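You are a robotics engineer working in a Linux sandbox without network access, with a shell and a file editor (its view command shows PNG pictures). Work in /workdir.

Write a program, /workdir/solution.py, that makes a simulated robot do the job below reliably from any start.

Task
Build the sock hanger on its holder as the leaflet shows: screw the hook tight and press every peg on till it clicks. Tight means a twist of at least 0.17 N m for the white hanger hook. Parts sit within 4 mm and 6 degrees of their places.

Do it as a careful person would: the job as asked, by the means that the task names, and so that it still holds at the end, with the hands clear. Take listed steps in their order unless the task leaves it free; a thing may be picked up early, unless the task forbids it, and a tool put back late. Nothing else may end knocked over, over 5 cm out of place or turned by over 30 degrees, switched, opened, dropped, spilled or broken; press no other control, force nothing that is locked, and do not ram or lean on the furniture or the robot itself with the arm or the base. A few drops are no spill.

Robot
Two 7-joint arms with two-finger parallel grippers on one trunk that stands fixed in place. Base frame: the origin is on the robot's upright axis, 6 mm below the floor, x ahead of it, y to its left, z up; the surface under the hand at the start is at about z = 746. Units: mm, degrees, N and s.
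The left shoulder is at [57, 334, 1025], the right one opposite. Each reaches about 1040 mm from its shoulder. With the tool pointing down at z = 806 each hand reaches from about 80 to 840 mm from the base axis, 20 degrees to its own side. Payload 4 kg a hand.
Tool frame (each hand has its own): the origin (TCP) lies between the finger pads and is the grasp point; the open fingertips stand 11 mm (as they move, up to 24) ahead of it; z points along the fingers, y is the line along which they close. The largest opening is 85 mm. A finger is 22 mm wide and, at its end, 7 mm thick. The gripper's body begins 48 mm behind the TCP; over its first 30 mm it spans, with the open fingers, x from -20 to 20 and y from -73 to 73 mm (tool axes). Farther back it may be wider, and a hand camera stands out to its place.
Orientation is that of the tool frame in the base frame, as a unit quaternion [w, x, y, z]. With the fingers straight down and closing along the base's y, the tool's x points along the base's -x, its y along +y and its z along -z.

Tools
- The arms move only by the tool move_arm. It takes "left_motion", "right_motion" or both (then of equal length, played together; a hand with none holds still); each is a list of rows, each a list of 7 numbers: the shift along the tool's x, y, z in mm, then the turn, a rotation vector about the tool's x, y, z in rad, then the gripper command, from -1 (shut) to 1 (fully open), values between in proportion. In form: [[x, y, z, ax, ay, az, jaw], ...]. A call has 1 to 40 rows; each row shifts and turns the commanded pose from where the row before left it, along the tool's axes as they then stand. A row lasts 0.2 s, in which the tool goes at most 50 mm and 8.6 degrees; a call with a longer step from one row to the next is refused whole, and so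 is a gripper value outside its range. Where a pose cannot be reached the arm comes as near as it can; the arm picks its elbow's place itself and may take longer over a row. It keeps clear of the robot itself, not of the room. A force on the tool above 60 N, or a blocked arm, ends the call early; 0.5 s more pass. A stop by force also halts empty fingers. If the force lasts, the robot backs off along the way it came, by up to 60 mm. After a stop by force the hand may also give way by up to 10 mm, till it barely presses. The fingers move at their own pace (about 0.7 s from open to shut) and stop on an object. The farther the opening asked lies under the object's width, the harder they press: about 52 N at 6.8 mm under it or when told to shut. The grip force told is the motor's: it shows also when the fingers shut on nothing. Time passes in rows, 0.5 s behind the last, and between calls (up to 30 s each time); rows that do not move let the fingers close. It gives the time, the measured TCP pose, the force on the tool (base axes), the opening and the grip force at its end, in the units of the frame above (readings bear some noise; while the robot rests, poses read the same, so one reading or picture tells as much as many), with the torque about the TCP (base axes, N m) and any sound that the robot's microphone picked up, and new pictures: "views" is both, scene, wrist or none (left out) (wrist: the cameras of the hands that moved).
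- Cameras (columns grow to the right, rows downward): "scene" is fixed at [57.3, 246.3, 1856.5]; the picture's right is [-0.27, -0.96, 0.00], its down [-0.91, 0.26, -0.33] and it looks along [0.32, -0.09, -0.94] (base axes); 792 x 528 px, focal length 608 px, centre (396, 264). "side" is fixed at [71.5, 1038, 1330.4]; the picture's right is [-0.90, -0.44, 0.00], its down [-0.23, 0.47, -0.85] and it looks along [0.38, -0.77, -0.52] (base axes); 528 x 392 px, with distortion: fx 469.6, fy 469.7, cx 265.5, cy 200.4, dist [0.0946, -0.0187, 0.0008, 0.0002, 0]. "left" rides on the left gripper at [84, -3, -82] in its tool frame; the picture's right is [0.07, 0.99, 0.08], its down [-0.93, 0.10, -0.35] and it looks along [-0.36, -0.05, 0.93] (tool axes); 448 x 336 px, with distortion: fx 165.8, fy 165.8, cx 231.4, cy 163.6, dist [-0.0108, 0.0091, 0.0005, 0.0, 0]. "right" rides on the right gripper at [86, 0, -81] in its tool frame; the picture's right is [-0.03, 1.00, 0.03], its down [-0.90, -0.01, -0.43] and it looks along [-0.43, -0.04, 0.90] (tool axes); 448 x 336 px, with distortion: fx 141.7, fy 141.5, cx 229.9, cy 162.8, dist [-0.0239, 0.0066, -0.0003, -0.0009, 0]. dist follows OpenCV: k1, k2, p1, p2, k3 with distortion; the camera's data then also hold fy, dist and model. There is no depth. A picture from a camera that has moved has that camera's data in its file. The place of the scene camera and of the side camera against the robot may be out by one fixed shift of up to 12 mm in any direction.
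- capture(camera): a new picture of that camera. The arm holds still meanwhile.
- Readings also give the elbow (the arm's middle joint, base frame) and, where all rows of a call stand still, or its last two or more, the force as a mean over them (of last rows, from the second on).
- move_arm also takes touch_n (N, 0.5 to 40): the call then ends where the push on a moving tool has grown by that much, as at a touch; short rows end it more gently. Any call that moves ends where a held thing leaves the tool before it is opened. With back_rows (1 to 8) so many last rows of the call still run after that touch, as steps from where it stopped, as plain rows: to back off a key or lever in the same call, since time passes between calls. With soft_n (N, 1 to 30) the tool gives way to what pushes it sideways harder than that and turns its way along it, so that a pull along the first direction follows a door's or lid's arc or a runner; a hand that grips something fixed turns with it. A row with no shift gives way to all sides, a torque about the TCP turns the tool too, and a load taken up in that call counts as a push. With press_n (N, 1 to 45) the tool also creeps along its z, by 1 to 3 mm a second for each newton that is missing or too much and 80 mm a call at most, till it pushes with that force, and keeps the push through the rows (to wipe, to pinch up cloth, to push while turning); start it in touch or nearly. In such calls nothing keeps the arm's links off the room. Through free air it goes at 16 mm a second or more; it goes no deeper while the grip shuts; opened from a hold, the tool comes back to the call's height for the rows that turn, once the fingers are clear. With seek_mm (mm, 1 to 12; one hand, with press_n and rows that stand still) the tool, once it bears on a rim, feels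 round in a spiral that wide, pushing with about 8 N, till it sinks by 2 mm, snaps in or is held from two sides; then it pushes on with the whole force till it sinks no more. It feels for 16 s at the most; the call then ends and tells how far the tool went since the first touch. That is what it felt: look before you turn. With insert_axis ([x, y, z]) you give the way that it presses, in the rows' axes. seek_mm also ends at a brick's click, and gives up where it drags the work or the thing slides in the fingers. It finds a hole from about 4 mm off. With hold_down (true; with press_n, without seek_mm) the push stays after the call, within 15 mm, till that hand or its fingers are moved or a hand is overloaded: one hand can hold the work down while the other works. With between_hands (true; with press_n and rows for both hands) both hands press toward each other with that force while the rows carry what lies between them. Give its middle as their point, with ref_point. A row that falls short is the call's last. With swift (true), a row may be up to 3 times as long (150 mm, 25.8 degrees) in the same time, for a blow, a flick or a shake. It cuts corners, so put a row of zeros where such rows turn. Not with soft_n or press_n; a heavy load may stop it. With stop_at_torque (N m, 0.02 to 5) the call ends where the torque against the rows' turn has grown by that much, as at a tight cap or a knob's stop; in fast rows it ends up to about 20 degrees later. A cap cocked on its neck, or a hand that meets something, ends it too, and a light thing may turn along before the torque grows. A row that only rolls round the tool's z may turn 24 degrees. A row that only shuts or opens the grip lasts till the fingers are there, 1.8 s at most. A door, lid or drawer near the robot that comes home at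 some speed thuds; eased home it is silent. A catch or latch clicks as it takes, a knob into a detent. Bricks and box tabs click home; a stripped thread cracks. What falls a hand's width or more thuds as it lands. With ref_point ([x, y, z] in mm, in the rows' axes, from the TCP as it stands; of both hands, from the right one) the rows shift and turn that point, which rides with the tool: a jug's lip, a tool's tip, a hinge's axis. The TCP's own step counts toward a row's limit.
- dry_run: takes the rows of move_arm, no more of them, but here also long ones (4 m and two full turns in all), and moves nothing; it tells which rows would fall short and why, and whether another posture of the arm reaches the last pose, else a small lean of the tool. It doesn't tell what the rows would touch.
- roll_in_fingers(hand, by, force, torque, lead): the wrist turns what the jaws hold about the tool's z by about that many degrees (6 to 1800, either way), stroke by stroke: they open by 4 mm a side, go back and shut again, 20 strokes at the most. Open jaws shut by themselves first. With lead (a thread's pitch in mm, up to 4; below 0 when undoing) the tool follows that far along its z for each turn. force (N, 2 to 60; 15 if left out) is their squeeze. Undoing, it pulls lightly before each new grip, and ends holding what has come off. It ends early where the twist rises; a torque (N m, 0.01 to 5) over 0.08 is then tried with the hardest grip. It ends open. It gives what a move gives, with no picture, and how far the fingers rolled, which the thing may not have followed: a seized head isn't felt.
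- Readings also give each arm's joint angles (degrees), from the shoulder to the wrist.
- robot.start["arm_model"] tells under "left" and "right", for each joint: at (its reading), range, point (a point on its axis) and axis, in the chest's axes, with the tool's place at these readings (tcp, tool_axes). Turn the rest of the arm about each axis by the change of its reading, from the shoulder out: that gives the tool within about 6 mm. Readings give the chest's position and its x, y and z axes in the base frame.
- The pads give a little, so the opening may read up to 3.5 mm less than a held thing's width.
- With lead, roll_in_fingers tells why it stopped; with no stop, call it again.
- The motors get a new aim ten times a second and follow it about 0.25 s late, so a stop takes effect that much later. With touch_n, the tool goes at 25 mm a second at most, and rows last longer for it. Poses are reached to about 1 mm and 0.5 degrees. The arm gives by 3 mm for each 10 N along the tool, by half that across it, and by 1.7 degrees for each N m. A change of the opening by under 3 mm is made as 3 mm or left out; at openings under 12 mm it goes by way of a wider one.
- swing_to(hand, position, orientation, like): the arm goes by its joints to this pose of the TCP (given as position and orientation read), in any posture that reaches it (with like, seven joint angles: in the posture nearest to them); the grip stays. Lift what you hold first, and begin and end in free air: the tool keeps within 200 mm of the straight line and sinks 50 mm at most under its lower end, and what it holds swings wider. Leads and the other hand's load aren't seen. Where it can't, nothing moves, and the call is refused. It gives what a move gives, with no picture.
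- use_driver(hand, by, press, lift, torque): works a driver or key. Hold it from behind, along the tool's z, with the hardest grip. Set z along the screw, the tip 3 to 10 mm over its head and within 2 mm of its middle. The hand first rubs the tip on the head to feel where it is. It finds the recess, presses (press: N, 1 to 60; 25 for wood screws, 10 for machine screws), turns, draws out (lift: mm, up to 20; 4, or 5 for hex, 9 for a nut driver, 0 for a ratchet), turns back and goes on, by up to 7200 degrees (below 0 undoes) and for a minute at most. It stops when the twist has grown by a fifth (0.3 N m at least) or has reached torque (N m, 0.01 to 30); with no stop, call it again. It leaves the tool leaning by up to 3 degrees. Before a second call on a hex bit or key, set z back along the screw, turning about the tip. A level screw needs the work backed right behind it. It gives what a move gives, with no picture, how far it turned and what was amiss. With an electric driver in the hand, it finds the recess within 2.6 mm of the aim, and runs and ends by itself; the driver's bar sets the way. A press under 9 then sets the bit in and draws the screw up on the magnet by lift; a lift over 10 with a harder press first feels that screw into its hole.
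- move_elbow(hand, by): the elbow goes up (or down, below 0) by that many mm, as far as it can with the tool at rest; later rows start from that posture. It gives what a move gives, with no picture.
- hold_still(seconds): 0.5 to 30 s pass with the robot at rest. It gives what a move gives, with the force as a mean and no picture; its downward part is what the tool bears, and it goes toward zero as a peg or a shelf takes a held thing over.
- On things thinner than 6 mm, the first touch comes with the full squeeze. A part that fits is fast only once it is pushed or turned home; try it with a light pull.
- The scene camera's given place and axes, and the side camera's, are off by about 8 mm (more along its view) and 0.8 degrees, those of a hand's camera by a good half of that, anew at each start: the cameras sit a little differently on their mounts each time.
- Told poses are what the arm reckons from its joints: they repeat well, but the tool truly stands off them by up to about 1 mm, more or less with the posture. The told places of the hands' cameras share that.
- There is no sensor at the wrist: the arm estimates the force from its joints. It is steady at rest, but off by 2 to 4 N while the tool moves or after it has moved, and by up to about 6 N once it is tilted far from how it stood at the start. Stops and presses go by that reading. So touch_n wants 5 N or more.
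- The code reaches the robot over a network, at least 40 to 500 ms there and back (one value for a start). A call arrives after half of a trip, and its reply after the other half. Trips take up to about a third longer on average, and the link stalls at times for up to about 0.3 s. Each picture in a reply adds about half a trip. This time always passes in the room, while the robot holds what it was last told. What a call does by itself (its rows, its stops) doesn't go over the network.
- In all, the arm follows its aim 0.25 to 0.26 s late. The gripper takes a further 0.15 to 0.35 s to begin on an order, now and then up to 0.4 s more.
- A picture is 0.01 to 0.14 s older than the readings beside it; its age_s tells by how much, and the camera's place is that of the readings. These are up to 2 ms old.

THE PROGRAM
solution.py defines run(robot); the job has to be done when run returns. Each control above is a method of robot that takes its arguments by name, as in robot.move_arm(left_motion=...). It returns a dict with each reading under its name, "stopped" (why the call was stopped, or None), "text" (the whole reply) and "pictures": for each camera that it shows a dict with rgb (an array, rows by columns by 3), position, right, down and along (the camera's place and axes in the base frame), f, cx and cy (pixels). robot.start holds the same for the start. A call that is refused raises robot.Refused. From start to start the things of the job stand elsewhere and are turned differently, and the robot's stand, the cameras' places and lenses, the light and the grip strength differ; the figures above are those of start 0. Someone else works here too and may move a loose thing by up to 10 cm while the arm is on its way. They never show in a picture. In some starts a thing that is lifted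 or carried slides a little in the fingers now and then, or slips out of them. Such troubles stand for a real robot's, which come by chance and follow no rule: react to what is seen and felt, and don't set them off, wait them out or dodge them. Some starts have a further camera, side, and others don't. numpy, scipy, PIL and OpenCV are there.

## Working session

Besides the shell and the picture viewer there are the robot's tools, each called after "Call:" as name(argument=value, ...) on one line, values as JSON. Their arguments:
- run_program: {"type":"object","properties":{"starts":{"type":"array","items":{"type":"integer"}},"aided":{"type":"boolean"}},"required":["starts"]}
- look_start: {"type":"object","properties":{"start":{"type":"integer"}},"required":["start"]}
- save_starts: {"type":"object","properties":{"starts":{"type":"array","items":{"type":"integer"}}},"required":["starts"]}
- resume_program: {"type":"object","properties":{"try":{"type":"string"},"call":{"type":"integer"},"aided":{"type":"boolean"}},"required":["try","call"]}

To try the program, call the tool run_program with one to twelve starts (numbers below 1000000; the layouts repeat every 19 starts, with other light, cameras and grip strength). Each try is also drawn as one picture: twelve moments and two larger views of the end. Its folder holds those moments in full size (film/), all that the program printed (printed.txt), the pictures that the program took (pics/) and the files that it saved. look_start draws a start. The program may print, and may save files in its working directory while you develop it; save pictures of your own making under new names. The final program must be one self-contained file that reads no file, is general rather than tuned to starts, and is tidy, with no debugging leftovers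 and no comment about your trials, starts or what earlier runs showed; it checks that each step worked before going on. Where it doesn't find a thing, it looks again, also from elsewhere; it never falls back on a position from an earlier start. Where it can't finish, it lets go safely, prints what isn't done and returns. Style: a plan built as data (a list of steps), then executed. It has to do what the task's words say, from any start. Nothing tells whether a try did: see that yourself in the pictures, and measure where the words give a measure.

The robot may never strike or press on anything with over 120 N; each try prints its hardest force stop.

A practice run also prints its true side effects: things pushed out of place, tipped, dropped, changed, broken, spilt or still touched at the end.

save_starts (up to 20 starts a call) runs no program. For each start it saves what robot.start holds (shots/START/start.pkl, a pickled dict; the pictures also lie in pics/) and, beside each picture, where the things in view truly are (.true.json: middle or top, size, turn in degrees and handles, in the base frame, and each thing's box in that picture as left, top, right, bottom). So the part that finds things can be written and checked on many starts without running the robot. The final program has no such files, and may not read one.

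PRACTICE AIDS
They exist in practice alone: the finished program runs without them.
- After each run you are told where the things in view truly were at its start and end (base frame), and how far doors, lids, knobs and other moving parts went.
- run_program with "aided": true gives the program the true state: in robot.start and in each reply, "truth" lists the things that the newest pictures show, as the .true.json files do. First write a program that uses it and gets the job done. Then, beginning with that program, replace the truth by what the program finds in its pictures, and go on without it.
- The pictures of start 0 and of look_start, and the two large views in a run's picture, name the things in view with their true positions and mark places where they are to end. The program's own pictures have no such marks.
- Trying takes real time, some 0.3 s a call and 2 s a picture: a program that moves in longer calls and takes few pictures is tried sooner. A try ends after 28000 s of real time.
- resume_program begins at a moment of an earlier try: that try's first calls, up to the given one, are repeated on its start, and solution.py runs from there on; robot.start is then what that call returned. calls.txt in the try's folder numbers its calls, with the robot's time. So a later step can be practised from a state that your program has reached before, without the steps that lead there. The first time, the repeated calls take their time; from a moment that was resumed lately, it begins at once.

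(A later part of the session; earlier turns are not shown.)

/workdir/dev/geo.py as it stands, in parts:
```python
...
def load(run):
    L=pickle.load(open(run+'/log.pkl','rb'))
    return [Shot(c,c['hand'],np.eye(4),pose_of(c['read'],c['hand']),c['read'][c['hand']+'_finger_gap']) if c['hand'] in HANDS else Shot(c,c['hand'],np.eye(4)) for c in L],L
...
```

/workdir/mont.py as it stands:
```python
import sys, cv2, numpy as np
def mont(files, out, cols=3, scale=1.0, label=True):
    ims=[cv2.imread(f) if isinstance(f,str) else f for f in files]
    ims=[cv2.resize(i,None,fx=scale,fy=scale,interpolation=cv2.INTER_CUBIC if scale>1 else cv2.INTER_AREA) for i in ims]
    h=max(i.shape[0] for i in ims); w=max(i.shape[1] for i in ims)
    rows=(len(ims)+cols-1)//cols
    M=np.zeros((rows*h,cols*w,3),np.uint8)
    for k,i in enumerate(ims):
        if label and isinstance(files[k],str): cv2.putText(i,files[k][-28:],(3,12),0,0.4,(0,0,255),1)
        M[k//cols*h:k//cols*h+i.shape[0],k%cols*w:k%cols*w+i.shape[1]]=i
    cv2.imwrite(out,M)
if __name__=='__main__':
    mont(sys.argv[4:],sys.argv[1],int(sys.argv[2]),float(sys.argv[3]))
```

View /workdir/runs/035_start96/film.png

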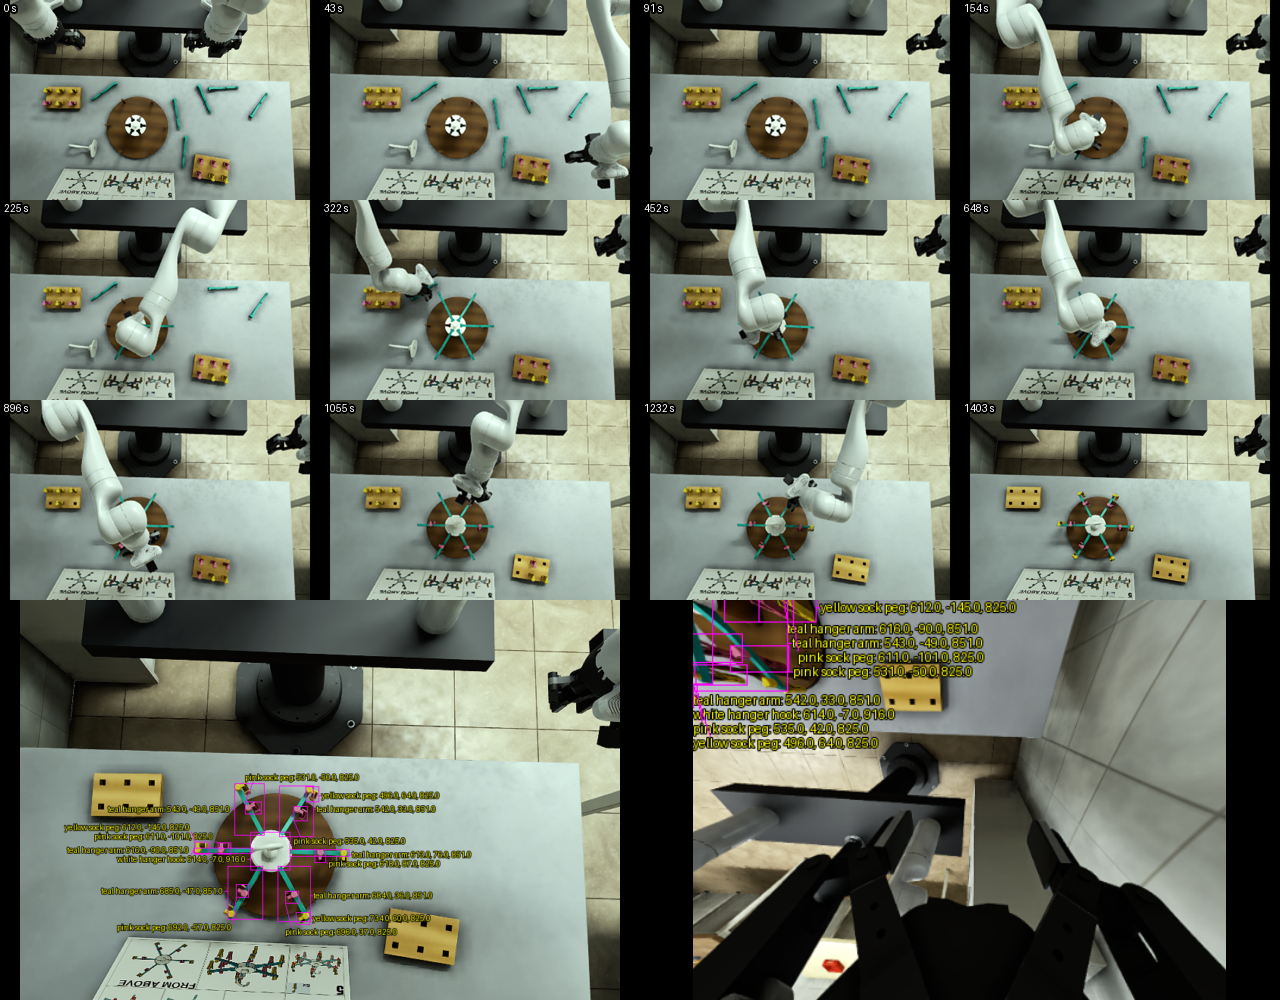

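```bash
cd /workdir; cat dev/vis.py | head -30; cat > tmp/m12.py <<'EOF'
import glob,sys,pickle,numpy as np
def wrap(a,p=360): return (a+p/2)%p-p/2
for d in sorted(glob.glob('/workdir/runs/'+sys.argv[1])):
    f=open(d+'/log.pks','rb'); o=[]; prev=None
    while True:
        try: c=pickle.load(f)
        except EOFError: break
        if 'things' not in c: continue
        arms=[t for t in c['truth'] if 'arm' in t['name']]; hub=c['things'][1][2]
        na=sum(t[3] for t in c['things'] if t[0]=='arm'); npg=sum(t[3] for t in c['things'] if t[0]=='peg'); nh=sum(t[3] for t in c['things'] if t[0]=='hook')
        if len(arms)<6 or na<6: continue
        if not (c['tag']=='look' or (c['tag']=='place' and nh and not npg)): continue
        y0=np.degrees(np.arctan2(hub[1,0],hub[0,0])); C=np.array([t['centre'] for t in arms]); m=C.mean(0)
        b=wrap(np.degrees(np.arctan2(C[:,1]-m[1],C[:,0]-m[0]))-y0,60); y=wrap(np.array([t['yaw'] for t in arms])-y0,60)
        hk=[t['yaw'] for t in c['truth'] if 'hook' in t['name']]
        s=f'{npg}:b{b.mean():.1f}({b.min():.1f},{b.max():.1f}) y{y.mean():.1f} h{hk[0] if hk else "?"}'
        if s!=prev and npg in(0,6,12): o.append(s)
        prev=s
    print(d[-8:],' | '.join(o))
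EOF
python tmp/m12.py '035*'
```

```text
import sys,pickle,glob,time,json
sys.path[:0]=['/workdir','/workdir/dev']
from mont import mont
for _f in sorted(glob.glob('/workdir/src/*.py')): exec(compile(open(_f).read(),_f,'exec'))
np.set_printoptions(suppress=True,precision=2,linewidth=170)
def pose_of(r,h):
    q=r[h+'_orientation']; return frame(r[h+'_position'],Rotation.from_quat([*q[1:],q[0]]).as_matrix())
def overlay(shot,uvs,size=560,box=None,pad=12):
    allp=np.vstack([u for u in uvs if len(u)]) if box is None else np.array(box,float)
    allp=np.clip(allp,0,shot.size-1)
    lo=allp.min(0)-pad; hi=allp.max(0)+pad; w=(hi-lo).max(); lo=(lo+hi)/2-w/2; s=size/w
    M=np.array([[s,0,-lo[0]*s],[0,s,-lo[1]*s]])
    m=cv2.warpAffine(np.clip(shot.rgb,0,255).astype(np.uint8)[...,::-1],M,(size,size),flags=cv2.INTER_CUBIC)
    for uv,col in zip(uvs,[(0,0,255),(255,0,0),(0,255,0),(255,0,255)]*9):
        for u in uv: cv2.circle(m,tuple(int(x) for x in np.round((u-lo)*s*4)),4,col,-1,cv2.LINE_AA,2)
    return m
def show(ims,cols=3): mont(ims,'/workdir/tmp/a.png',cols,1.0)
class _R: pass
def records(run):
    f=open((glob.glob(f'/workdir/runs/{run}/log.pks')+glob.glob(f'/workdir/runs/{run}*/log.pks'))[0],'rb'); L=[]
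    while True:
        try: L.append(pickle.load(f))
        except EOFError: return L
def shots_of(run,usefix=True):
    L=records(run); r=_R(); r.start=L[0]['read']; rig=Rig(r); S=[]
    for c in L:
        rig.now=c['read']
        if usefix: rig.fix[c['hand']]=c['fix']
        s=rig.shot(c['hand'],c); s.tag=c['tag']; s.rec=c; S.append(s)
    return rig,S
start100 0:b-0.7(-1.6,-0.2) y-0.7 h104.0 | 0:b-3.0(-3.2,-2.8) y-2.8 h-31.0 | 0:b0.0(-0.4,0.7) y-0.5 h-27.0 | 6:b0.0(-0.2,0.5) y-0.2 h-28.0 | 12:b-0.3(-0.7,-0.0) y-0.5 h-28.0
start101 0:b-0.2(-0.5,-0.0) y-0.1 h68.0 | 0:b-2.0(-2.1,-1.7) y-1.1 h-100.0 | 0:b-1.1(-1.4,-0.6) y-1.6 h-97.0 | 6:b-0.3(-0.9,0.1) y-0.1 h-98.0 | 12:b-0.5(-1.0,-0.1) y-0.3 h-97.0
start102 0:b-0.2(-0.7,0.2) y-0.3 h67.0 | 0:b-2.1(-2.4,-2.0) y-1.7 h137.0 | 0:b0.2(0.0,0.5) y0.2 h140.0 | 6:b0.4(0.3,0.9) y0.5 h140.0 | 12:b0.1(0.0,0.5) y0.3 h140.0
start104 0:b0.5(-0.1,1.3) y0.9 h110.0 | 0:b-2.2(-2.5,-1.8) y-1.1 h-69.0 | 0:b-1.0(-1.3,-0.5) y-1.4 h-67.0 | 6:b-0.0(-1.1,0.8) y-0.1 h-66.0 | 12:b-0.3(-0.7,0.0) y-0.4 h-66.0
_start81 0:b-0.6(-1.1,0.3) y-0.6 h104.0 | 0:b-2.7(-2.9,-2.5) y-2.3 h-31.0 | 0:b-0.2(-0.5,0.0) y-0.5 h-29.0 | 6:b-0.1(-0.7,0.4) y0.2 h-29.0 | 12:b-0.5(-1.1,-0.1) y-0.1 h-29.0
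_start89 0:b-0.3(-0.9,0.2) y0.1 h177.0 | 0:b-0.4(-1.1,0.1) y-0.1 h176.0 | 0:b-2.6(-2.9,-2.3) y-2.6 h-122.0 | 0:b-0.3(-0.8,-0.1) y-0.4 h-119.0 | 6:b0.2(-0.5,0.7) y0.1 h-118.0 | 12:b0.2(-0.3,0.9) y0.2 h-119.0
_start94 0:b1.4(0.7,2.1) y1.5 h-72.0 | 0:b-1.8(-2.0,-1.6) y-1.3 h-123.0 | 6:b-0.1(-0.6,0.5) y0.0 h-120.0 | 12:b-0.1(-1.0,0.4) y-0.1 h-120.0
_start95 0:b1.1(0.4,1.8) y1.2 h-151.0 | 0:b-2.2(-2.4,-1.9) y-1.3 h-90.0 | 0:b0.3(0.1,0.4) y-0.3 h-86.0 | 6:b0.1(-0.1,0.4) y0.1 h-87.0 | 12:b-0.1(-0.5,0.1) y-0.1 h-87.0
_start96 0:b0.5(-0.2,0.9) y0.2 h-169.0 | 0:b-1.9(-2.2,-1.6) y-1.5 h98.0 | 0:b0.0(-0.3,0.2) y0.5 h101.0 | 6:b0.3(0.0,0.5) y0.5 h101.0 | 12:b0.4(0.0,1.0) y0.3 h101.0
_start97 0:b2.2(1.5,3.5) y2.4 h69.0 | 0:b-4.4(-4.5,-4.4) y-5.0 h-139.0 | 0:b-0.7(-1.1,0.3) y-1.6 h-136.0 | 6:b-0.8(-1.3,-0.0) y-1.1 h-136.0 | 12:b-0.8(-1.5,0.3) y-0.8 h-136.0
_start98 0:b2.0(1.5,2.6) y1.6 h-129.0 | 0:b2.0(1.5,2.6) y2.0 h-127.0 | 0:b-3.0(-3.2,-2.7) y-2.9 h-79.0 | 0:b0.1(-0.1,0.4) y-0.2 h-75.0 | 6:b-0.1(-0.8,0.7) y0.3 h-76.0 | 12:b-0.1(-0.8,0.4) y-0.0 h-76.0
_start99 0:b0.3(-0.4,0.8) y-0.1 h-128.0 | 0:b0.2(-0.1,0.4) y0.4 h-127.0 | 0:b-2.2(-2.4,-2.0) y-1.2 h177.0 | 0:b-0.7(-1.2,0.2) y-1.2 h179.0 | 6:b0.2(-0.2,0.6) y0.1 h179.0 | 12:b-0.3(-0.8,0.2) y-0.2 h179.0
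```

```bash
cd /workdir; cat src/20_kin.py src/30_pic.py src/40_fit.py
```

```text
# ---------------------------------------------------------------- the arm's joints

def spin(axis, degrees):
    """Rotation matrices about one axis for many angles."""
    k = np.cross(np.eye(3), axis)
    a = np.radians(degrees)[:, None, None]
    return np.eye(3) + np.sin(a) * k + (1 - np.cos(a)) * (k @ k)


def links(tools, joints):
    """For rows of tool poses and joint places: points along the arm, the last two in the gripper's body and camera."""
    ends = [joints[:, 1], joints[:, 3], joints[:, 5], (tools @ [0, 0, -95, 1])[:, :3]]
    along = [a + share * (b - a) for a, b in zip(ends, ends[1:]) for share in (0.25, 0.5, 0.75, 1)]
    return np.stack(along + [(tools @ [65, 0, -100, 1])[:, :3]], 1)


def spacing(own, other):
    """How near each row of links comes to the other arm's."""
    return np.linalg.norm(own[:, :, None] - other, axis=3).min((1, 2), initial=1e3)


NO_LINKS, ARM_ROOM, REARMOST = np.empty((0, 3)), 155.0, -40.0


class Kinematics:
    """One arm as shoulder, elbow and wrist; the elbow's swivel is the free choice."""

    SWIVELS = np.arange(-60.0, 61.0, 10.0)

    def __init__(self, model, chest):
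        self.axes = unit(np.array(model["axis"]) @ chest[:3, :3].T)
        self.points = apply(chest, model["point"])
        self.tool = chest @ frame(model["tcp"], np.array(model["tool_axes"]).T)
        self.low, self.high = np.array(model["range"]).T
        tools, points, axes = self.forward(-np.array([model["at"]]))
        self.tool, self.points, self.axes = tools[0], points[0], axes[0]
        self.signs = np.sign(self.axes.sum(1))
        self.shoulder = np.r_[self.points[0, :2], self.points[1, 2]]
        self.upper, self.fore = np.diff(self.points[[1, 3, 5], 2])
        self.hand = self.tool[2, 3] - self.points[5, 2]
        self.rightmost = -np.inf

    def forward(self, joints):
        """Tool poses, joint places and joint axes for rows of joint angles."""
        rot, at = np.tile(np.eye(3), (len(joints), 1, 1)), np.zeros((len(joints), 3))
        points, axes = [], []
        for axis, point, angles in zip(self.axes, self.points, np.transpose(joints)):
            points.append(rot @ point + at)
            axes.append(rot @ axis)
            rot = rot @ spin(axis, angles)
            at = points[-1] - rot @ point
        poses = np.tile(np.eye(4), (len(joints), 1, 1))
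        poses[:, :3, :3], poses[:, :3, 3] = rot, at
        return poses @ self.tool, np.stack(points, 1), np.stack(axes, 1)

    @lru_cache(maxsize=16)
    def links(self, posture):
        return links(*self.forward(np.array([posture]))[:2])[0]

    def _solve(self, wrists, axes):
        span = np.linalg.norm(wrists, axis=1)
        cos_bend = (span ** 2 - self.upper ** 2 - self.fore ** 2) / (2 * self.upper * self.fore)
        bend = np.arccos(np.clip(cos_bend, -1, 1))
        lean = np.arctan2(self.fore * np.sin(bend), self.upper + self.fore * np.cos(bend))[:, None]
        line = unit(wrists)
        side = unit(np.cross(Z, line))
        swivel = np.radians(self.SWIVELS)[:, None]
        upper = np.cos(lean) * line + np.sin(lean) * (np.cos(swivel) * np.cross(line, side) + np.sin(swivel) * side)
        back = np.where((upper[:, :2] * line[:, :2]).sum(1) < 0, -1.0, 1.0)
        q = np.zeros((len(wrists), 7))
        q[:, 0] = heading((back[:, None] * upper).T)
        q[:, 1] = back * np.degrees(np.arccos(np.clip(upper[:, 2], -1, 1)))
        rot = spin(Z, q[:, 0]) @ spin(Y, q[:, 1])
        q[:, 2] = heading(np.einsum("nji,nj->in", rot, wrists))
        q[:, 3] = np.degrees(bend)
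        rot = rot @ spin(Z, q[:, 2]) @ spin(Y, q[:, 3])
        rest = rot.transpose(0, 2, 1) @ axes @ self.tool[:3, :3].T
        over = np.where(rest[:, 0, 2] < -0.5 * np.abs(rest[:, 1, 2]), -1.0, 1.0)
        q[:, 4] = heading((over[:, None] * rest[:, :, 2]).T)
        q[:, 5] = over * np.degrees(np.arccos(np.clip(rest[:, 2, 2], -1, 1)))
        rest = (spin(Z, q[:, 4]) @ spin(Y, q[:, 5])).transpose(0, 2, 1) @ rest
        q[:, 6] = heading(rest[:, :, 0].T)
        return q * self.signs

    def postures(self, pose, beside=NO_LINKS):
        """Joint angles for each swivel, and how awkward each is beside the other arm's links (inf: out of reach)."""
        wrist = pose[:3, 3] - self.hand * pose[:3, 2] - self.shoulder
        q = self._solve(np.tile(wrist, (len(self.SWIVELS), 1)), pose[:3, :3])
        tools, joints, _ = self.forward(q)
        q = self._solve(wrist + pose[:3, 3] - tools[:, :3, 3], pose[:3, :3])
        room, aside = np.minimum(q - self.low, self.high - q).min(1), spacing(links(tools, joints), beside) - ARM_ROOM
        cost = ((self.SWIVELS / 40) ** 2 + np.maximum(0, 14 - room) / 8 + np.maximum(0, 35 - q[:, 3]) / 8
                + np.maximum(0, 20 - np.abs(q[:, 5])) / 15 + np.maximum(0, 90 - aside) / 70)
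        possible = (room > 3) & (q[:, 3] > 16) & (aside > 0) & (joints[:, 3:, :2].min(1) > [REARMOST, self.rightmost]).all(1)
        return q, np.where(possible, cost, np.inf)

    def best(self, poses, beside=NO_LINKS):
        """The posture at the first pose from which all the poses are reached best, and its cost."""
        first, total = self.postures(poses[0], beside)
        before = first
        for pose in poses[1:]:
            if not np.isfinite(total).any():
                break
            q, cost = self.postures(pose, beside)
            total = np.maximum(total, np.where(np.abs(q - before)[:, 4:].max(1) < 110, cost, np.inf))
            before = q
        return first[np.argmin(total)], total.min()

    def nearest(self, pose, like):
        """The posture at a pose that is most like the given one, or None."""
        q, cost = self.postures(pose)
        unlike = np.abs(q - like).sum(1) + 1e-3 * cost
        return q[unlike.argmin()] if np.isfinite(unlike.min()) else None


# ---------------------------------------------------------------- pictures

HUES = {"teal": (180, 32, 0.24), "yellow": (45, 25, 0.38), "pink": (343, 31, 0.18), "wood": (22, 24, 0.32),
        "warm": (10, 55, 0.28)}


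def ramp(value, low, high):
    return np.clip((value - low) / (high - low), 0, 1)


def sample(image, uv):
    """The image at pixel places of any array shape."""
    flat = np.asarray(uv, np.float32).reshape(-1, 2)
    grid = np.resize(flat, (len(flat) // 1024 + 1, 1024, 2))
    out = cv2.remap(image, grid[..., 0], grid[..., 1], cv2.INTER_LINEAR, borderMode=cv2.BORDER_REPLICATE)
    return out.reshape((-1,) + image.shape[2:])[:len(flat)].reshape(uv.shape[:-1] + image.shape[2:])


class Shot:
    """One picture with its camera; `fix` corrects the camera's told place."""

    def __init__(self, picture, name, fix):
        self.name, self.tool, self.robot, self.woods = name, None, [], []
        left, _, right = np.linalg.svd(np.c_[picture["right"], picture["down"], picture["along"]])
        self.told = frame(picture["position"], left @ right)
        self.pose = self.told @ fix
        self.focal = np.array([picture["f"], picture.get("fy", picture["f"])])
        self.centre = np.array([picture["cx"], picture["cy"]]) - 0.5
        self.dist = np.array(picture.get("dist", np.zeros(5)), float)
        self.size = np.array(picture["rgb"].shape[1::-1])
        self.rgb = self._balanced(np.asarray(picture["rgb"], np.float32))
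        self._paints = {}

    @staticmethod
    def _balanced(rgb):
        pixels = rgb[::3, ::3].reshape(-1, 3)
        pixels = pixels[(pixels.min(1) > 50) & (pixels.max(1) < 250)]
        tints = np.log(pixels) - np.log(pixels).mean(1, keepdims=True)
        cast = np.zeros(3, np.float32)
        for width in (0.22, 0.15, 0.1):
            greys = tints[np.linalg.norm(tints - cast, axis=1) < width]
            cast = np.median(greys, 0) if len(greys) > 100 else cast
        return rgb * np.exp(-cast)

    def paint(self, colour):
        """How well each pixel fits a colour, from 0 to 1."""
        if colour not in self._paints:
            self._paints[colour] = self._paint(colour).astype(np.float32)
        return self._paints[colour]

    def _paint(self, colour):
        rgb = cv2.GaussianBlur(self.rgb, (0, 0), 0.5)
        hue, sat, val = cv2.split(cv2.cvtColor(rgb, cv2.COLOR_RGB2HSV))
        if colour == "black":
            return ramp(val, 75, 35)
        if colour == "white":
            return ramp(sat, 0.34, 0.2) * ramp(val, 40, 90)
        if colour == "plastic":
            warmth = (rgb @ [0.5, 0.5, -1]) / (val + 60)
            grey = self.paint("white") > 0.5
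            table = grey & (cv2.blur(warmth, (5, 5)) < np.percentile(warmth[grey], 30) + 0.07)
            light, warm = (self._over_table(image, table) for image in (np.log(val + 20), warmth))
            return self.paint("white") * ramp(warm, 0.18, 0.13) * np.maximum(ramp(light, 0.06, 0.2), ramp(warm, 0.01, 0.03))
        middle, width, least = HUES[colour]
        fit = ramp(np.abs(wrap(hue - middle)), width + 4, width - 4) * ramp(sat, least - 0.1, least + 0.1) * ramp(sat * val, 8, 20)
        if colour in ("yellow", "pink"):
            fit *= self._over_wood((rgb[..., 1] - rgb[..., 2]) / (rgb[..., 0] + 40) - 0.2, 1 if colour == "yellow" else -1)
        return fit

    def _over_table(self, image, table):
        """By how much the image exceeds the table's pixels round each pixel."""
        nearest = ndimage.distance_transform_edt(~table[4::8, 4::8], return_distances=False, return_indices=True)
        ground = ndimage.median_filter(cv2.blur(image, (3, 3))[4::8, 4::8][tuple(nearest)], 15)
        return image - cv2.resize(ground, tuple(self.size))

    def _over_wood(self, yellowness, way):
        """How clearly each pixel is more yellow (way 1) or less (way -1) than the wood that lies behind it."""
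        level = np.full(yellowness.shape, -0.12 if way > 0 else 0.0)
        for solids in self.woods:
            patch = heights(self, solids) > 0
            wooden = patch & (self.paint("warm") > 0.5)
            if wooden.sum() > 50:
                level[ndimage.binary_dilation(patch, iterations=3)] = max(np.percentile(way * yellowness[wooden], 55), 0)
        return ramp(way * yellowness - level, 0.02, 0.09)

    def pixels(self, local):
        x, y = np.moveaxis(np.clip(local[..., :2] / np.maximum(local[..., 2:], 1.0), -3, 3), -1, 0)
        k1, k2, p1, p2, k3 = self.dist
        r2 = np.minimum(x * x + y * y, (((self.size / 2 + 40) / self.focal) ** 2).sum())
        bulge = 1 + r2 * (k1 + r2 * (k2 + r2 * k3))
        bent = np.stack([x * bulge + 2 * p1 * x * y + p2 * (r2 + 2 * x * x),
                         y * bulge + 2 * p2 * x * y + p1 * (r2 + 2 * y * y)], -1)
        return bent * self.focal + self.centre

    def local(self, points):
        return (points - self.pose[:3, 3]) @ self.pose[:3, :3]

    def project(self, points):
        return self.pixels(self.local(points))

    def shows(self, uv, margin=2.0):
        return ((uv > margin) & (uv < self.size - 1 - margin)).all(-1)

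    def rays(self, uv):
        uv = np.asarray(uv, float)
        local = np.concatenate([(uv - self.centre) / self.focal, np.ones(uv.shape[:-1] + (1,))], -1)
        for _ in range(8):
            local[..., :2] += (uv - self.pixels(local)) / self.focal
        return unit(local @ self.pose[:3, :3].T)

    def on_level(self, uv, height):
        rays, eye = self.rays(uv), self.pose[:3, 3]
        return eye + rays * (height - eye[2]) / np.minimum(rays[..., 2:], -1e-3)


# ---------------------------------------------------------------- fitting shapes to pictures

FINE = 3


def contour(shot, local, fine):
    return cv2.convexHull(np.round(((shot.pixels(local) + 0.5) * fine - 0.5) * 16).astype(np.int32))


def cover(shot, solids):
    """Mask of convex solids, FINE times finer than the picture."""
    mask = np.zeros(shot.size[::-1] * FINE, np.uint8)
    for local in map(shot.local, solids):
        if local[:, 2].min() > 5:
            cv2.fillConvexPoly(mask, contour(shot, local, FINE), 1, shift=4)
    return mask


def heights(shot, solids):
    """A screen: for each pixel the top of the highest solid there, which may hide all that is lower; else zero."""
    image = np.zeros(shot.size[::-1], np.float32)
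    for solid in sorted(solids, key=lambda points: points[:, 2].max()):
        local = shot.local(solid)
        if local[:, 2].mean() > 10:
            cv2.fillConvexPoly(image, contour(shot, local, 1), solid[:, 2].max(), shift=4)
    return image


def lookup(image, uv, fine=1):
    cells = np.clip(((uv + 0.5) * fine).astype(int), 0, np.array(image.shape[::-1]) - 1)
    return image[cells[..., 1], cells[..., 0]]


def trace(shot, loop, pitch=1.5):
    """Points evenly spaced in the picture along a closed loop, with their outward normals there."""
    loop = np.vstack([loop, loop[:1]])
    uv = shot.project(loop)
    way = np.r_[0, np.cumsum(np.linalg.norm(np.diff(uv, axis=0), axis=1) + 1e-9)]
    at = np.arange(pitch / 2, way[-1], pitch)
    edge = np.searchsorted(way, at) - 1
    step = loop[edge + 1] - loop[edge]
    points = loop[edge] + step * ((at - way[edge]) / np.diff(way)[edge])[:, None]
    along = unit(shot.project(points + 0.01 * step) - shot.project(points))
    sense = np.sign((uv[:-1, 0] * uv[1:, 1] - uv[1:, 0] * uv[:-1, 1]).sum())
    return points, sense * along[:, ::-1] * [1, -1]


def outline(shot, solids):
    """Points and normals of the outline of a union of convex solids."""
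    traces = [trace(shot, solid[cv2.convexHull(shot.project(solid).astype(np.float32), returnPoints=False)[:, 0]])
              for solid in solids]
    points, normals = (np.vstack(part) for part in zip(*traces))
    uv, own = shot.project(points), cover(shot, solids)
    keep = lookup(own, uv + normals, FINE) + lookup(own, uv + 2.5 * normals, FINE) == 0
    return points[keep], normals[keep]


def in_sight(shot, points, normals, screen):
    """Those outline points that nothing in the screen hides."""
    local = shot.local(points)
    uv = shot.pixels(local)
    keep = shot.shows(uv, 4) & (local[:, 2] > 20)
    for reach in (-2.5, 0, 2.5):
        keep &= lookup(screen, uv + reach * normals) < points[:, 2] + 1
    return points[keep], normals[keep]


class Edges:
    """Where the picture's edges of a colour lie along the normals of outline points."""

    STEP = 0.5

    def __init__(self, shot, points, normals, colour, reach):
        self.shot, self.asked = shot, len(points)
        offsets = np.arange(-reach - 2, reach + 2.01, self.STEP)
        uv = shot.project(points)
        line = uv[:, None] + offsets[:, None] * normals[:, None]
        rgb, paint = sample(shot.rgb, line), sample(shot.paint(colour), line)
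        change = np.roll(rgb, 1, 1) - np.roll(rgb, -1, 1)
        light = change.mean(2)
        tint = np.linalg.norm(change - light[..., None], axis=2)
        inside, outside = np.roll(paint, 3, 1), np.roll(paint, -3, 1)
        if colour == "white":
            slope, gate = np.hypot(light, tint), inside * np.where(light > 0, 1.0, 0.5)
        elif colour == "plastic":
            slope, gate = np.hypot(light, 2 * tint), ramp(inside - outside, -0.4, 0.6)
        elif colour == "black":
            slope, gate = np.maximum(-light, 0), ramp(np.roll(rgb.max(2), 3, 1), 140, 90)
        else:
            slope, gate = np.hypot(0.35 * light, tint), ramp(inside - outside, 0.1, 0.6)
        peak = (slope >= np.roll(slope, 1, 1)) & (slope > np.roll(slope, -1, 1)) & (np.abs(offsets) <= reach)
        score = peak * gate * np.sqrt(np.maximum(slope - 3, 0)) * (1 - 0.5 * (offsets / reach) ** 2)
        rows = np.flatnonzero(score.max(1, initial=0) > 0.6)
        best = score[rows].argmax(1)
        around = best[:, None] + np.arange(-2, 3)
        weights = np.maximum(slope[rows[:, None], around] - 0.6 * slope[rows, best][:, None], 0)
        self.offsets = (weights * offsets[around]).sum(1) / weights.sum(1)
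        self.points, self.normals = points[rows], normals[rows]
        self.found = uv[rows] + self.offsets[:, None] * self.normals

    def misfit(self, local):
        """Pixels by which the points, given in the camera's frame, stand outside the found edges."""
        return ((self.shot.pixels(local) - self.found) * self.normals).sum(1)


def solve(misfit, values, spreads, width):
    """A robust Gauss-Newton step; `spreads` say how far each value may stray from zero."""
    spreads, errors = np.asarray(spreads, float), misfit(values)
    slopes = np.stack([(misfit(values + step) - errors) * 1e3 for step in np.diag(spreads * 1e-3)], 1)
    strayed, move = values / spreads, np.zeros(len(values))
    for scale in (4, 2, 1, 1, 1):
        weighted = slopes.T / (1 + ((errors + slopes @ move) / (scale * width)) ** 2) ** 2
        move = -np.linalg.solve(weighted @ slopes + np.eye(len(values)), weighted @ errors + strayed)
    return values + move * spreads


def adjust(features, place, spreads, views, reaches, camera=lambda values, shot: shot.pose):
    """Move a model till its outlines lie on the edges in the (shot, screen) views.

    `place(values)` is the model's pose, `camera(values, shot)` the camera's, and `features(shot, pose)` lists the
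    outlines as (points, normals, colour); black ones belong to the hand. Each view may be off a little, and each
    colour may bleed a little. Gives the values and the share of the outlines that found an edge.
    """
    count = len(spreads)
    spreads = np.r_[spreads, [0.35] * 3 * len(views), [0.25] * 3]
    values = np.zeros(len(spreads))
    for reach in reaches:
        pose, found = place(values[:count]), []
        for view, (shot, screen) in enumerate(views):
            shot.pose = camera(values[:count], shot)
            for kind, (points, normals, colour) in enumerate(features(shot, pose)):
                edges = Edges(shot, *((points, normals) if colour == "black" else in_sight(shot, points, normals, screen)),
                              colour, reach)
                found.append((edges, view, kind, None if colour == "black" else apply(np.linalg.inv(pose), edges.points)))

        def misfit(trial):
            model, offsets, bleeds = place(trial[:count]), trial[count:-3].reshape(-1, 3), trial[-3:]
            eyes = [inverse(camera(trial[:count], shot)) for shot, _ in views]
            return np.concatenate([
                edges.misfit(apply(eyes[view], edges.points if own is None else apply(model, own) + offsets[view])) + bleeds[kind]
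                for edges, view, kind, own in found])

        values = solve(misfit, values, spreads, max(0.4, reach / 4))
    return values[:count], (np.abs(misfit(values)) < 0.9).sum() / max(sum(edges.asked for edges, *_ in found), 8)
```

```bash
cd /workdir; cat src/50_holder.py src/55_leaflet.py src/60_find.py; sed -n '/def _admit/,/def take_stock/p' src/65_bench.py
```

```text
# ---------------------------------------------------------------- finding the holder

NOMINAL_TABLE = 746.0


def seen(shot, colour, points, screen):
    """The colour's strength at the points, and whether each is in sight."""
    local = shot.local(points)
    uv = shot.pixels(local)
    visible = shot.shows(uv, 1) & (local[..., 2] > 20) & (lookup(screen, uv) < points[..., 2] + 1)
    return sample(shot.paint(colour), uv) * visible, visible


def share_of(colour, points, views):
    """The colour's mean strength over the last axis of the points, in all (shot, screen) views."""
    strength, count = np.sum([seen(shot, colour, points, screen) for shot, screen in views], 0).sum(-1)
    return strength / np.maximum(count, 0.6 * points.shape[-2])


def grid(x0, x1, y0, y1, z, cell):
    return np.stack(np.meshgrid(np.arange(x0, x1, cell), np.arange(y0, y1, cell), [z]), -1).reshape(-1, 3)


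def spot_holder(shots):
    """Roughly where the hub's top is: white above a wooden disc."""
    views = [(shot, heights(shot, shot.robot)) for shot in shots]
    places = grid(200, 950, -650, 650, NOMINAL_TABLE - Kit.TABLE, 8)[:, None]
    disc = share_of("wood", places + np.vstack([circle(r, Kit.BASE_TOP, 12) for r in (85, 112)]), views)
    likely = disc >= min(0.4, disc.max())
    places, disc = places[likely], disc[likely]
    beyond = share_of("wood", places + circle(152, Kit.BASE_TOP, 24), views)
    hub = share_of("white", places + np.vstack([circle(r, 0, 7) for r in (10, 28)]), views)
    score = (disc - beyond) * np.sqrt(hub)
    if score.max() < 0.3:
        raise Trouble("the holder is not in sight")
    return places[score.argmax(), 0]


def hub_edges(shot, pose, kit):
    """The slots and the far rim of the hub's top; the near rim is white on white."""
    points, normals = trace(shot, apply(pose, kit.hub_face), 1.0)
    local, eye = (apply(np.linalg.inv(pose), p)[..., :2] for p in (points, shot.pose[:3, 3]))
    keep = (np.linalg.norm(local, axis=1) < kit.scale * Kit.HUB_RADIUS - 0.3) | (((eye - local) * local).sum(1) < 0)
    return points[keep], normals[keep], "white"


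def stand_edges(shot, pose, kit, solids=None):
    points, normals = outline(shot, placed(pose, kit.stand.solids[:solids]))
    return *in_sight(shot, points, normals, heights(shot, placed(pose, kit.hub.solids))), "wood"


def pad_edges(shot):
    """The outlines of the open fingers' dark pads."""
    across, tip = np.linspace(-11, 11, 9), finger_tip(85.3)
    face = np.vstack([np.c_[across, 0 * across, tip - 2.3 * (across / 11) ** 2], box(-11, 11, 0, 0, tip - 37, tip - 36)])
    pad = np.vstack([face + 42.65 * Y, face + 43.85 * Y])
    points, normals = outline(shot, placed(shot.tool, [pad, pad * [1, -1, 1]]))
    keep = apply(inverse(shot.tool), points)[:, 2] > tip - 33
    return points[keep], normals[keep], "black"


def measure_holder(shots, near):
    """The holder's pose and size and the camera's correction, from one hand's views of it from all sides."""
    kit, pose, fix, views = Kit(1.0), shift(*near), np.eye(4), []

    def stage(features, reaches):
        views[:] = [(shot, heights(shot, shot.robot)) for shot in shots]

        def place(values):
            return pose @ upright(values[:3], values[3]) @ np.diag([1 + values[4]] * 3 + [1])

        values, share = adjust(lambda shot, at: features(shot, at) + [pad_edges(shot)], place,
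                               [15, 15, 15, 3, 0.06, 5, 5, 5, 0.5, 0.5, 0.5], views, reaches,
                               lambda values, shot: shot.told @ fix @ nudge(values[5:]))
        return place(values), fix @ nudge(values[5:]), share

    def spokes(yaw):
        """How well slots and posts are found at this turn of the holder."""
        slots, posts = ([circle(r, z, 6) for r, z in rings] for rings in ([(24, 0), (33, 0), (38, 0)], [(120, -28), (120, -45)]))
        light = sum(sample(shot.rgb, shot.project(apply(pose @ turn(yaw * Z), np.vstack(slots)))).mean() for shot in shots)
        return share_of("wood", apply(pose @ turn(yaw * Z), np.vstack(posts)), views) - light / len(shots) / 150

    pose, fix, _ = stage(lambda shot, at: [stand_edges(shot, at, kit, 1),
                                           (*outline(shot, placed(at, kit.hub.solids[:1])), "white")], [18, 14, 10, 7, 5])
    pose = pose @ turn(max(range(60), key=spokes) * Z)
    pose, fix, share = stage(lambda shot, at: [stand_edges(shot, at, kit), hub_edges(shot, at, kit)], [4, 3, 2, 1.5, 1.5])
    scale = np.linalg.norm(pose[:3, 0])
    return frame(pose[:3, 3], pose[:3, :3] / scale), scale, fix, share


# ---------------------------------------------------------------- the leaflet

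CARD_WIDTH, CARD_HEIGHT = 450.0, 325.0
CARD_FACE = turn(30 * Y) @ frame(axes=np.c_[-Y, Z, -X])


def card_rim(inset):
    across, up = np.linspace(-0.4, 0.4, 6) * CARD_WIDTH, np.linspace(0.15, 0.85, 5) * CARD_HEIGHT
    return np.array([(u, v, 0) for u in across for v in (inset, CARD_HEIGHT - 1.5 * inset)]
                    + [(side * (CARD_WIDTH / 2 - inset), v, 0) for v in up for side in (1, -1)])


def find_leaflet(shots, hub, table):
    """The card that leans on its foot, brighter than all round it, and the frame of its face."""
    views = [(shot, heights(shot, shot.robot)) for shot in shots]
    places, best = grid(hub[0] + 140, hub[0] + 480, hub[1] - 350, hub[1] + 350, table, 14)[:, None], (0.25, None)
    lights = [cv2.morphologyEx(shot.rgb.min(2), cv2.MORPH_CLOSE, np.ones((7, 7))) for shot in shots]
    for yaw in range(-40, 41, 5):
        rims = [places + apply(turn(yaw * Z) @ CARD_FACE, card_rim(inset)) for inset in (22, -22)]
        contrast, count = 0, 0
        for (shot, screen), light in zip(views, lights):
            inner, outer = map(shot.project, rims)
            visible = shot.shows(inner) & shot.shows(outer) & (lookup(screen, inner) + lookup(screen, outer) == 0)
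            contrast = contrast + (visible * np.tanh((sample(light, inner) - sample(light, outer)) / 40)).sum(1)
            count = count + visible.sum(1)
        score = contrast / (count + 10)
        if score.max() > best[0]:
            best = score.max(), upright(places[score.argmax(), 0], yaw)
    if best[1] is None:
        raise Trouble("the leaflet is not in sight")

    def foot(values):
        return best[1] @ upright([*values[:2], 0], values[2]) @ np.diag([1 + values[3]] * 3 + [1])

    sheet = box(-CARD_WIDTH / 2, CARD_WIDTH / 2, 0, CARD_HEIGHT, -1, 0)
    values, _ = adjust(lambda shot, pose: [(*outline(shot, [apply(pose @ CARD_FACE, sheet)]), "white")], foot,
                       [15, 15, 4, 0.06], views, [14, 10, 7, 5, 3])
    strips = [apply(CARD_FACE, (sheet + k * CARD_HEIGHT * Y) / [1, 8, 1]) for k in range(8)]
    shape = Shape(strips + [box(0, 200, -CARD_WIDTH / 2, CARD_WIDTH / 2, 0, 4)], 1 + values[3], 10)
    return Thing("leaflet", shape, "white", foot([*values[:3], 0])), foot(values) @ CARD_FACE




def peg_colours(shots, face):
    """The inner and the outer pegs' colour in the leaflet's drawing of the finished hanger."""
    across, up = np.meshgrid(np.arange(-108.0, 58), np.arange(20.0, 130))
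    panel, votes = apply(face, np.dstack([across, up, 0 * up])), []
    for shot in shots:
        if seen(shot, "white", panel, heights(shot, shot.robot))[1].mean() < 0.98:
            continue
        rgb = sample(shot.rgb, shot.project(panel))
        red, green, blue = np.moveaxis(rgb / np.median(rgb, (0, 1)), 2, 0)
        teal = ramp(green - red, 0.04, 0.12)
        out = np.abs(across - (teal * across).sum() / (teal.sum() + 1))
        pegs = (red - np.minimum(green, blue) > 0.08) & (red > green) & (out > 28) & (out < 76)
        if min(teal.sum(), pegs.sum()) > 250:
            votes.append(np.corrcoef(out[pegs], (green - blue)[pegs])[0, 1])
    if abs(sum(votes)) < 0.3 * (len(votes) + 1):
        raise Trouble("the pegs' colours are not clear on the leaflet")
    return ("pink", "yellow") if sum(votes) > 0 else ("yellow", "pink")
# ---------------------------------------------------------------- finding and measuring things

def strength_at(colour, points, views):
    """The colour's mean strength at each point over the views that show it."""
    strength, count = np.sum([seen(shot, colour, points, screen) for shot, screen in views], 0)
    return (strength + 0.2) / (count + 0.5)


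def seeds_of(colour, level, cell, views, vacant):
    """Vacant places on a level at which the views agree on the colour."""
    seeds = []
    for shot, screen in views:
        rows, columns = np.nonzero((shot.paint(colour) > 0.5) & (screen < level))
        spots = shot.on_level(np.c_[columns, rows], level)
        seeds.append(spots[np.linalg.norm(spots - shot.pose[:3, 3], axis=1) < 4 * shot.focal[0]])
    seeds = vacant(thinned(np.vstack(seeds), cell))
    return seeds[strength_at(colour, seeds, views) > 0.45] if len(seeds) else seeds


def guesses(shape, colour, rest, views, vacant):
    """Poses, best first, of a shape resting as given at which its colour is seen within it and not round it."""
    core, skin = apply(rest, shape.core), apply(rest, shape.skin)
    halo = (skin[:, None] + circle(7, 0, 8)).reshape(-1, 3)
    halo = scattered(halo[cKDTree(skin[:, :2]).query(halo[:, :2])[0] > 6], len(core))
    seeds = seeds_of(colour, core[0, 2], np.clip(-0.6 * shape.distance(shape.core[:1])[0], 2.5, 5), views, vacant)
    turns = spin(Z, np.arange(0, 360, 4))
    seed, way = (index.ravel() for index in np.indices((len(seeds), len(turns))))
    faults = np.zeros(len(seed))
    for number, (inner, outer) in enumerate(zip(core[1:] - core[0], halo - core[0])):
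        if not len(seed):
            return
        within, beside = (strength_at(colour, seeds[seed] + (turns @ offset)[way], views) for offset in (inner, outer))
        faults += 1 - within + 0.7 * beside
        keep = np.argsort(faults)[:min((faults < 1.4 + 0.72 * number).sum(), 100000 // (number + 1))]
        seed, way, faults = seed[keep], way[keep], faults[keep]
    middles = seeds[seed] + (turns @ (apply(rest, shape.middle) - core[0]))[way]
    while len(seed):
        yield frame(seeds[seed[0]], turns[way[0]]) @ shift(*-core[0]) @ rest
        keep = (np.linalg.norm(middles - middles[0], axis=1) > 0.4 * shape.radius) | (np.abs(wrap(4 * (way - way[0]))) > 40)
        seed, way, middles = seed[keep], way[keep], middles[keep]


def blobs(colour, levels, cell, views, vacant):
    """Clouds of places at which two or more views agree on the colour, the largest first."""
    points = np.vstack([seeds_of(colour, level, cell, views, vacant) for level in levels])
    if len(points):
        strength, count = np.sum([seen(shot, colour, points, screen) for shot, screen in views], 0)
        points = points[strength > 0.45 + 0.55 * count]
    if len(points):
        tree = cKDTree(points)
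        labels = connected_components(tree.sparse_distance_matrix(tree, 3 * cell, output_type="coo_matrix"))[1]
        yield from (points[labels == label] for label, size in Counter(labels).most_common() if size > 4)


def poses_along(shape, cloud):
    """Poses of a long shape that lies along a cloud of points, either way round and on any side."""
    if cloud is None:
        return []
    own, found = (frame(points.mean(0), axes * np.linalg.det(axes)) for points in (shape.bulk, cloud)
                  for axes in [np.linalg.eigh(np.cov(points.T))[1]])
    return [found @ turn(roll * Z) @ turn(flip * X) @ inverse(own) for flip in (0, 180) for roll in range(0, 360, 45)]


def closest(views, thing, count):
    """The views that show most of a thing."""
    def worth(view):
        shot, screen = view
        sharpness = shot.focal[0] / np.linalg.norm(shot.local(thing.middle))
        return seen(shot, thing.colour, apply(thing.pose, thing.shape.core), screen)[1].mean() ** 2 * sharpness

    return [view for view in sorted(views, key=worth, reverse=True)[:count] if worth(view) > 0.01]


def refine(thing, views, spreads, reaches, pivot=None):
    """A thing's pose fitted to the views, turning about the pivot's axes, and the share of its outline that fits."""
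    if not views:
        return thing.pose, 0.0
    pivot = shift(*thing.middle) if pivot is None else pivot

    def place(values):
        return pivot @ nudge(values) @ inverse(pivot) @ thing.pose

    values, share = adjust(lambda shot, pose: [(*outline(shot, placed(pose, thing.shape.solids)), thing.colour)],
                           place, spreads, views, reaches)
    return place(values), share


def filled(thing, views):
    """The share of a thing's visible bulk that shows its colour."""
    bulk = thing.shape.bulk
    return share_of(thing.colour, apply(thing.pose, bulk[::len(bulk) // 400 | 1]), views) if views else 0.0


def rating(thing, views, spreads, reaches):
    """Fit a supposed thing to the views, and tell from 0 to 1 how surely it is there."""
    views = closest(views, thing, 4)
    thing.pose, share = refine(thing, views, spreads, reaches, upright(thing.middle, thing.heading))
    return np.sqrt(share * filled(thing, views))
    def _admit(self, tried, ratings, count):
        """Add up to `count` of the supposed things, the surest first."""
        for best in np.argsort(ratings)[::-1]:
            thing = tried[best]
            rivals = [other for other in self.things if other.name == thing.name or thing.name in ("hook", "rack") and not thing.seat]
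            if count and ratings[best] > SURE[thing.name] and not any(map(thing.overlaps, rivals)):
                self.things.append(thing)
                self.used.append(thing.middle)
                count -= 1

    def search(self, name, colour, shots, count):
        """Add things of a kind that lie on the table in their usual way."""
        shape, views = getattr(self.kit, name), self.views(shots)
        rests = [rest for rest in shape.rests if np.abs(rest[2, :3]).max() > 0.93] if name == "hook" else [np.eye(4)]
        tried = [Thing(name, shape, colour, pose) for rest in rests if count for pose in
                 itertools.islice(guesses(shape, colour, shift(z=self.table) @ rest, views, self.vacant), 4 + 4 * count)]
        self._admit(tried, [rating(thing, views, LYING, [5, 3, 2, 1.5]) for thing in tried], count)

    def search_rack(self, rack, shots):
        """Add the pegs that stand in a rack's holes."""
        places = [[rack.pose @ way for way in ways] for ways in self.kit.rack_places()]
        for ways in places:
            tried = [Thing(name, self.kit.peg, colour, pose) for name, colour, _ in self.missing() if name == "peg" for pose in ways]
            if tried and not any(map(tried[0].overlaps, self.named("peg"))):
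                others = [solid for other in places if other is not ways for solid in placed(other[0], self.kit.peg.solids[2:])]
                views = [(shot, np.maximum(screen, heights(shot, others))) for shot, screen in self.views(shots)]
                self._admit(tried, [rating(peg, views, STANDING, [2.5, 1.5, 1.5]) for peg in tried], 1)

    def take_stock(self, shots):
```

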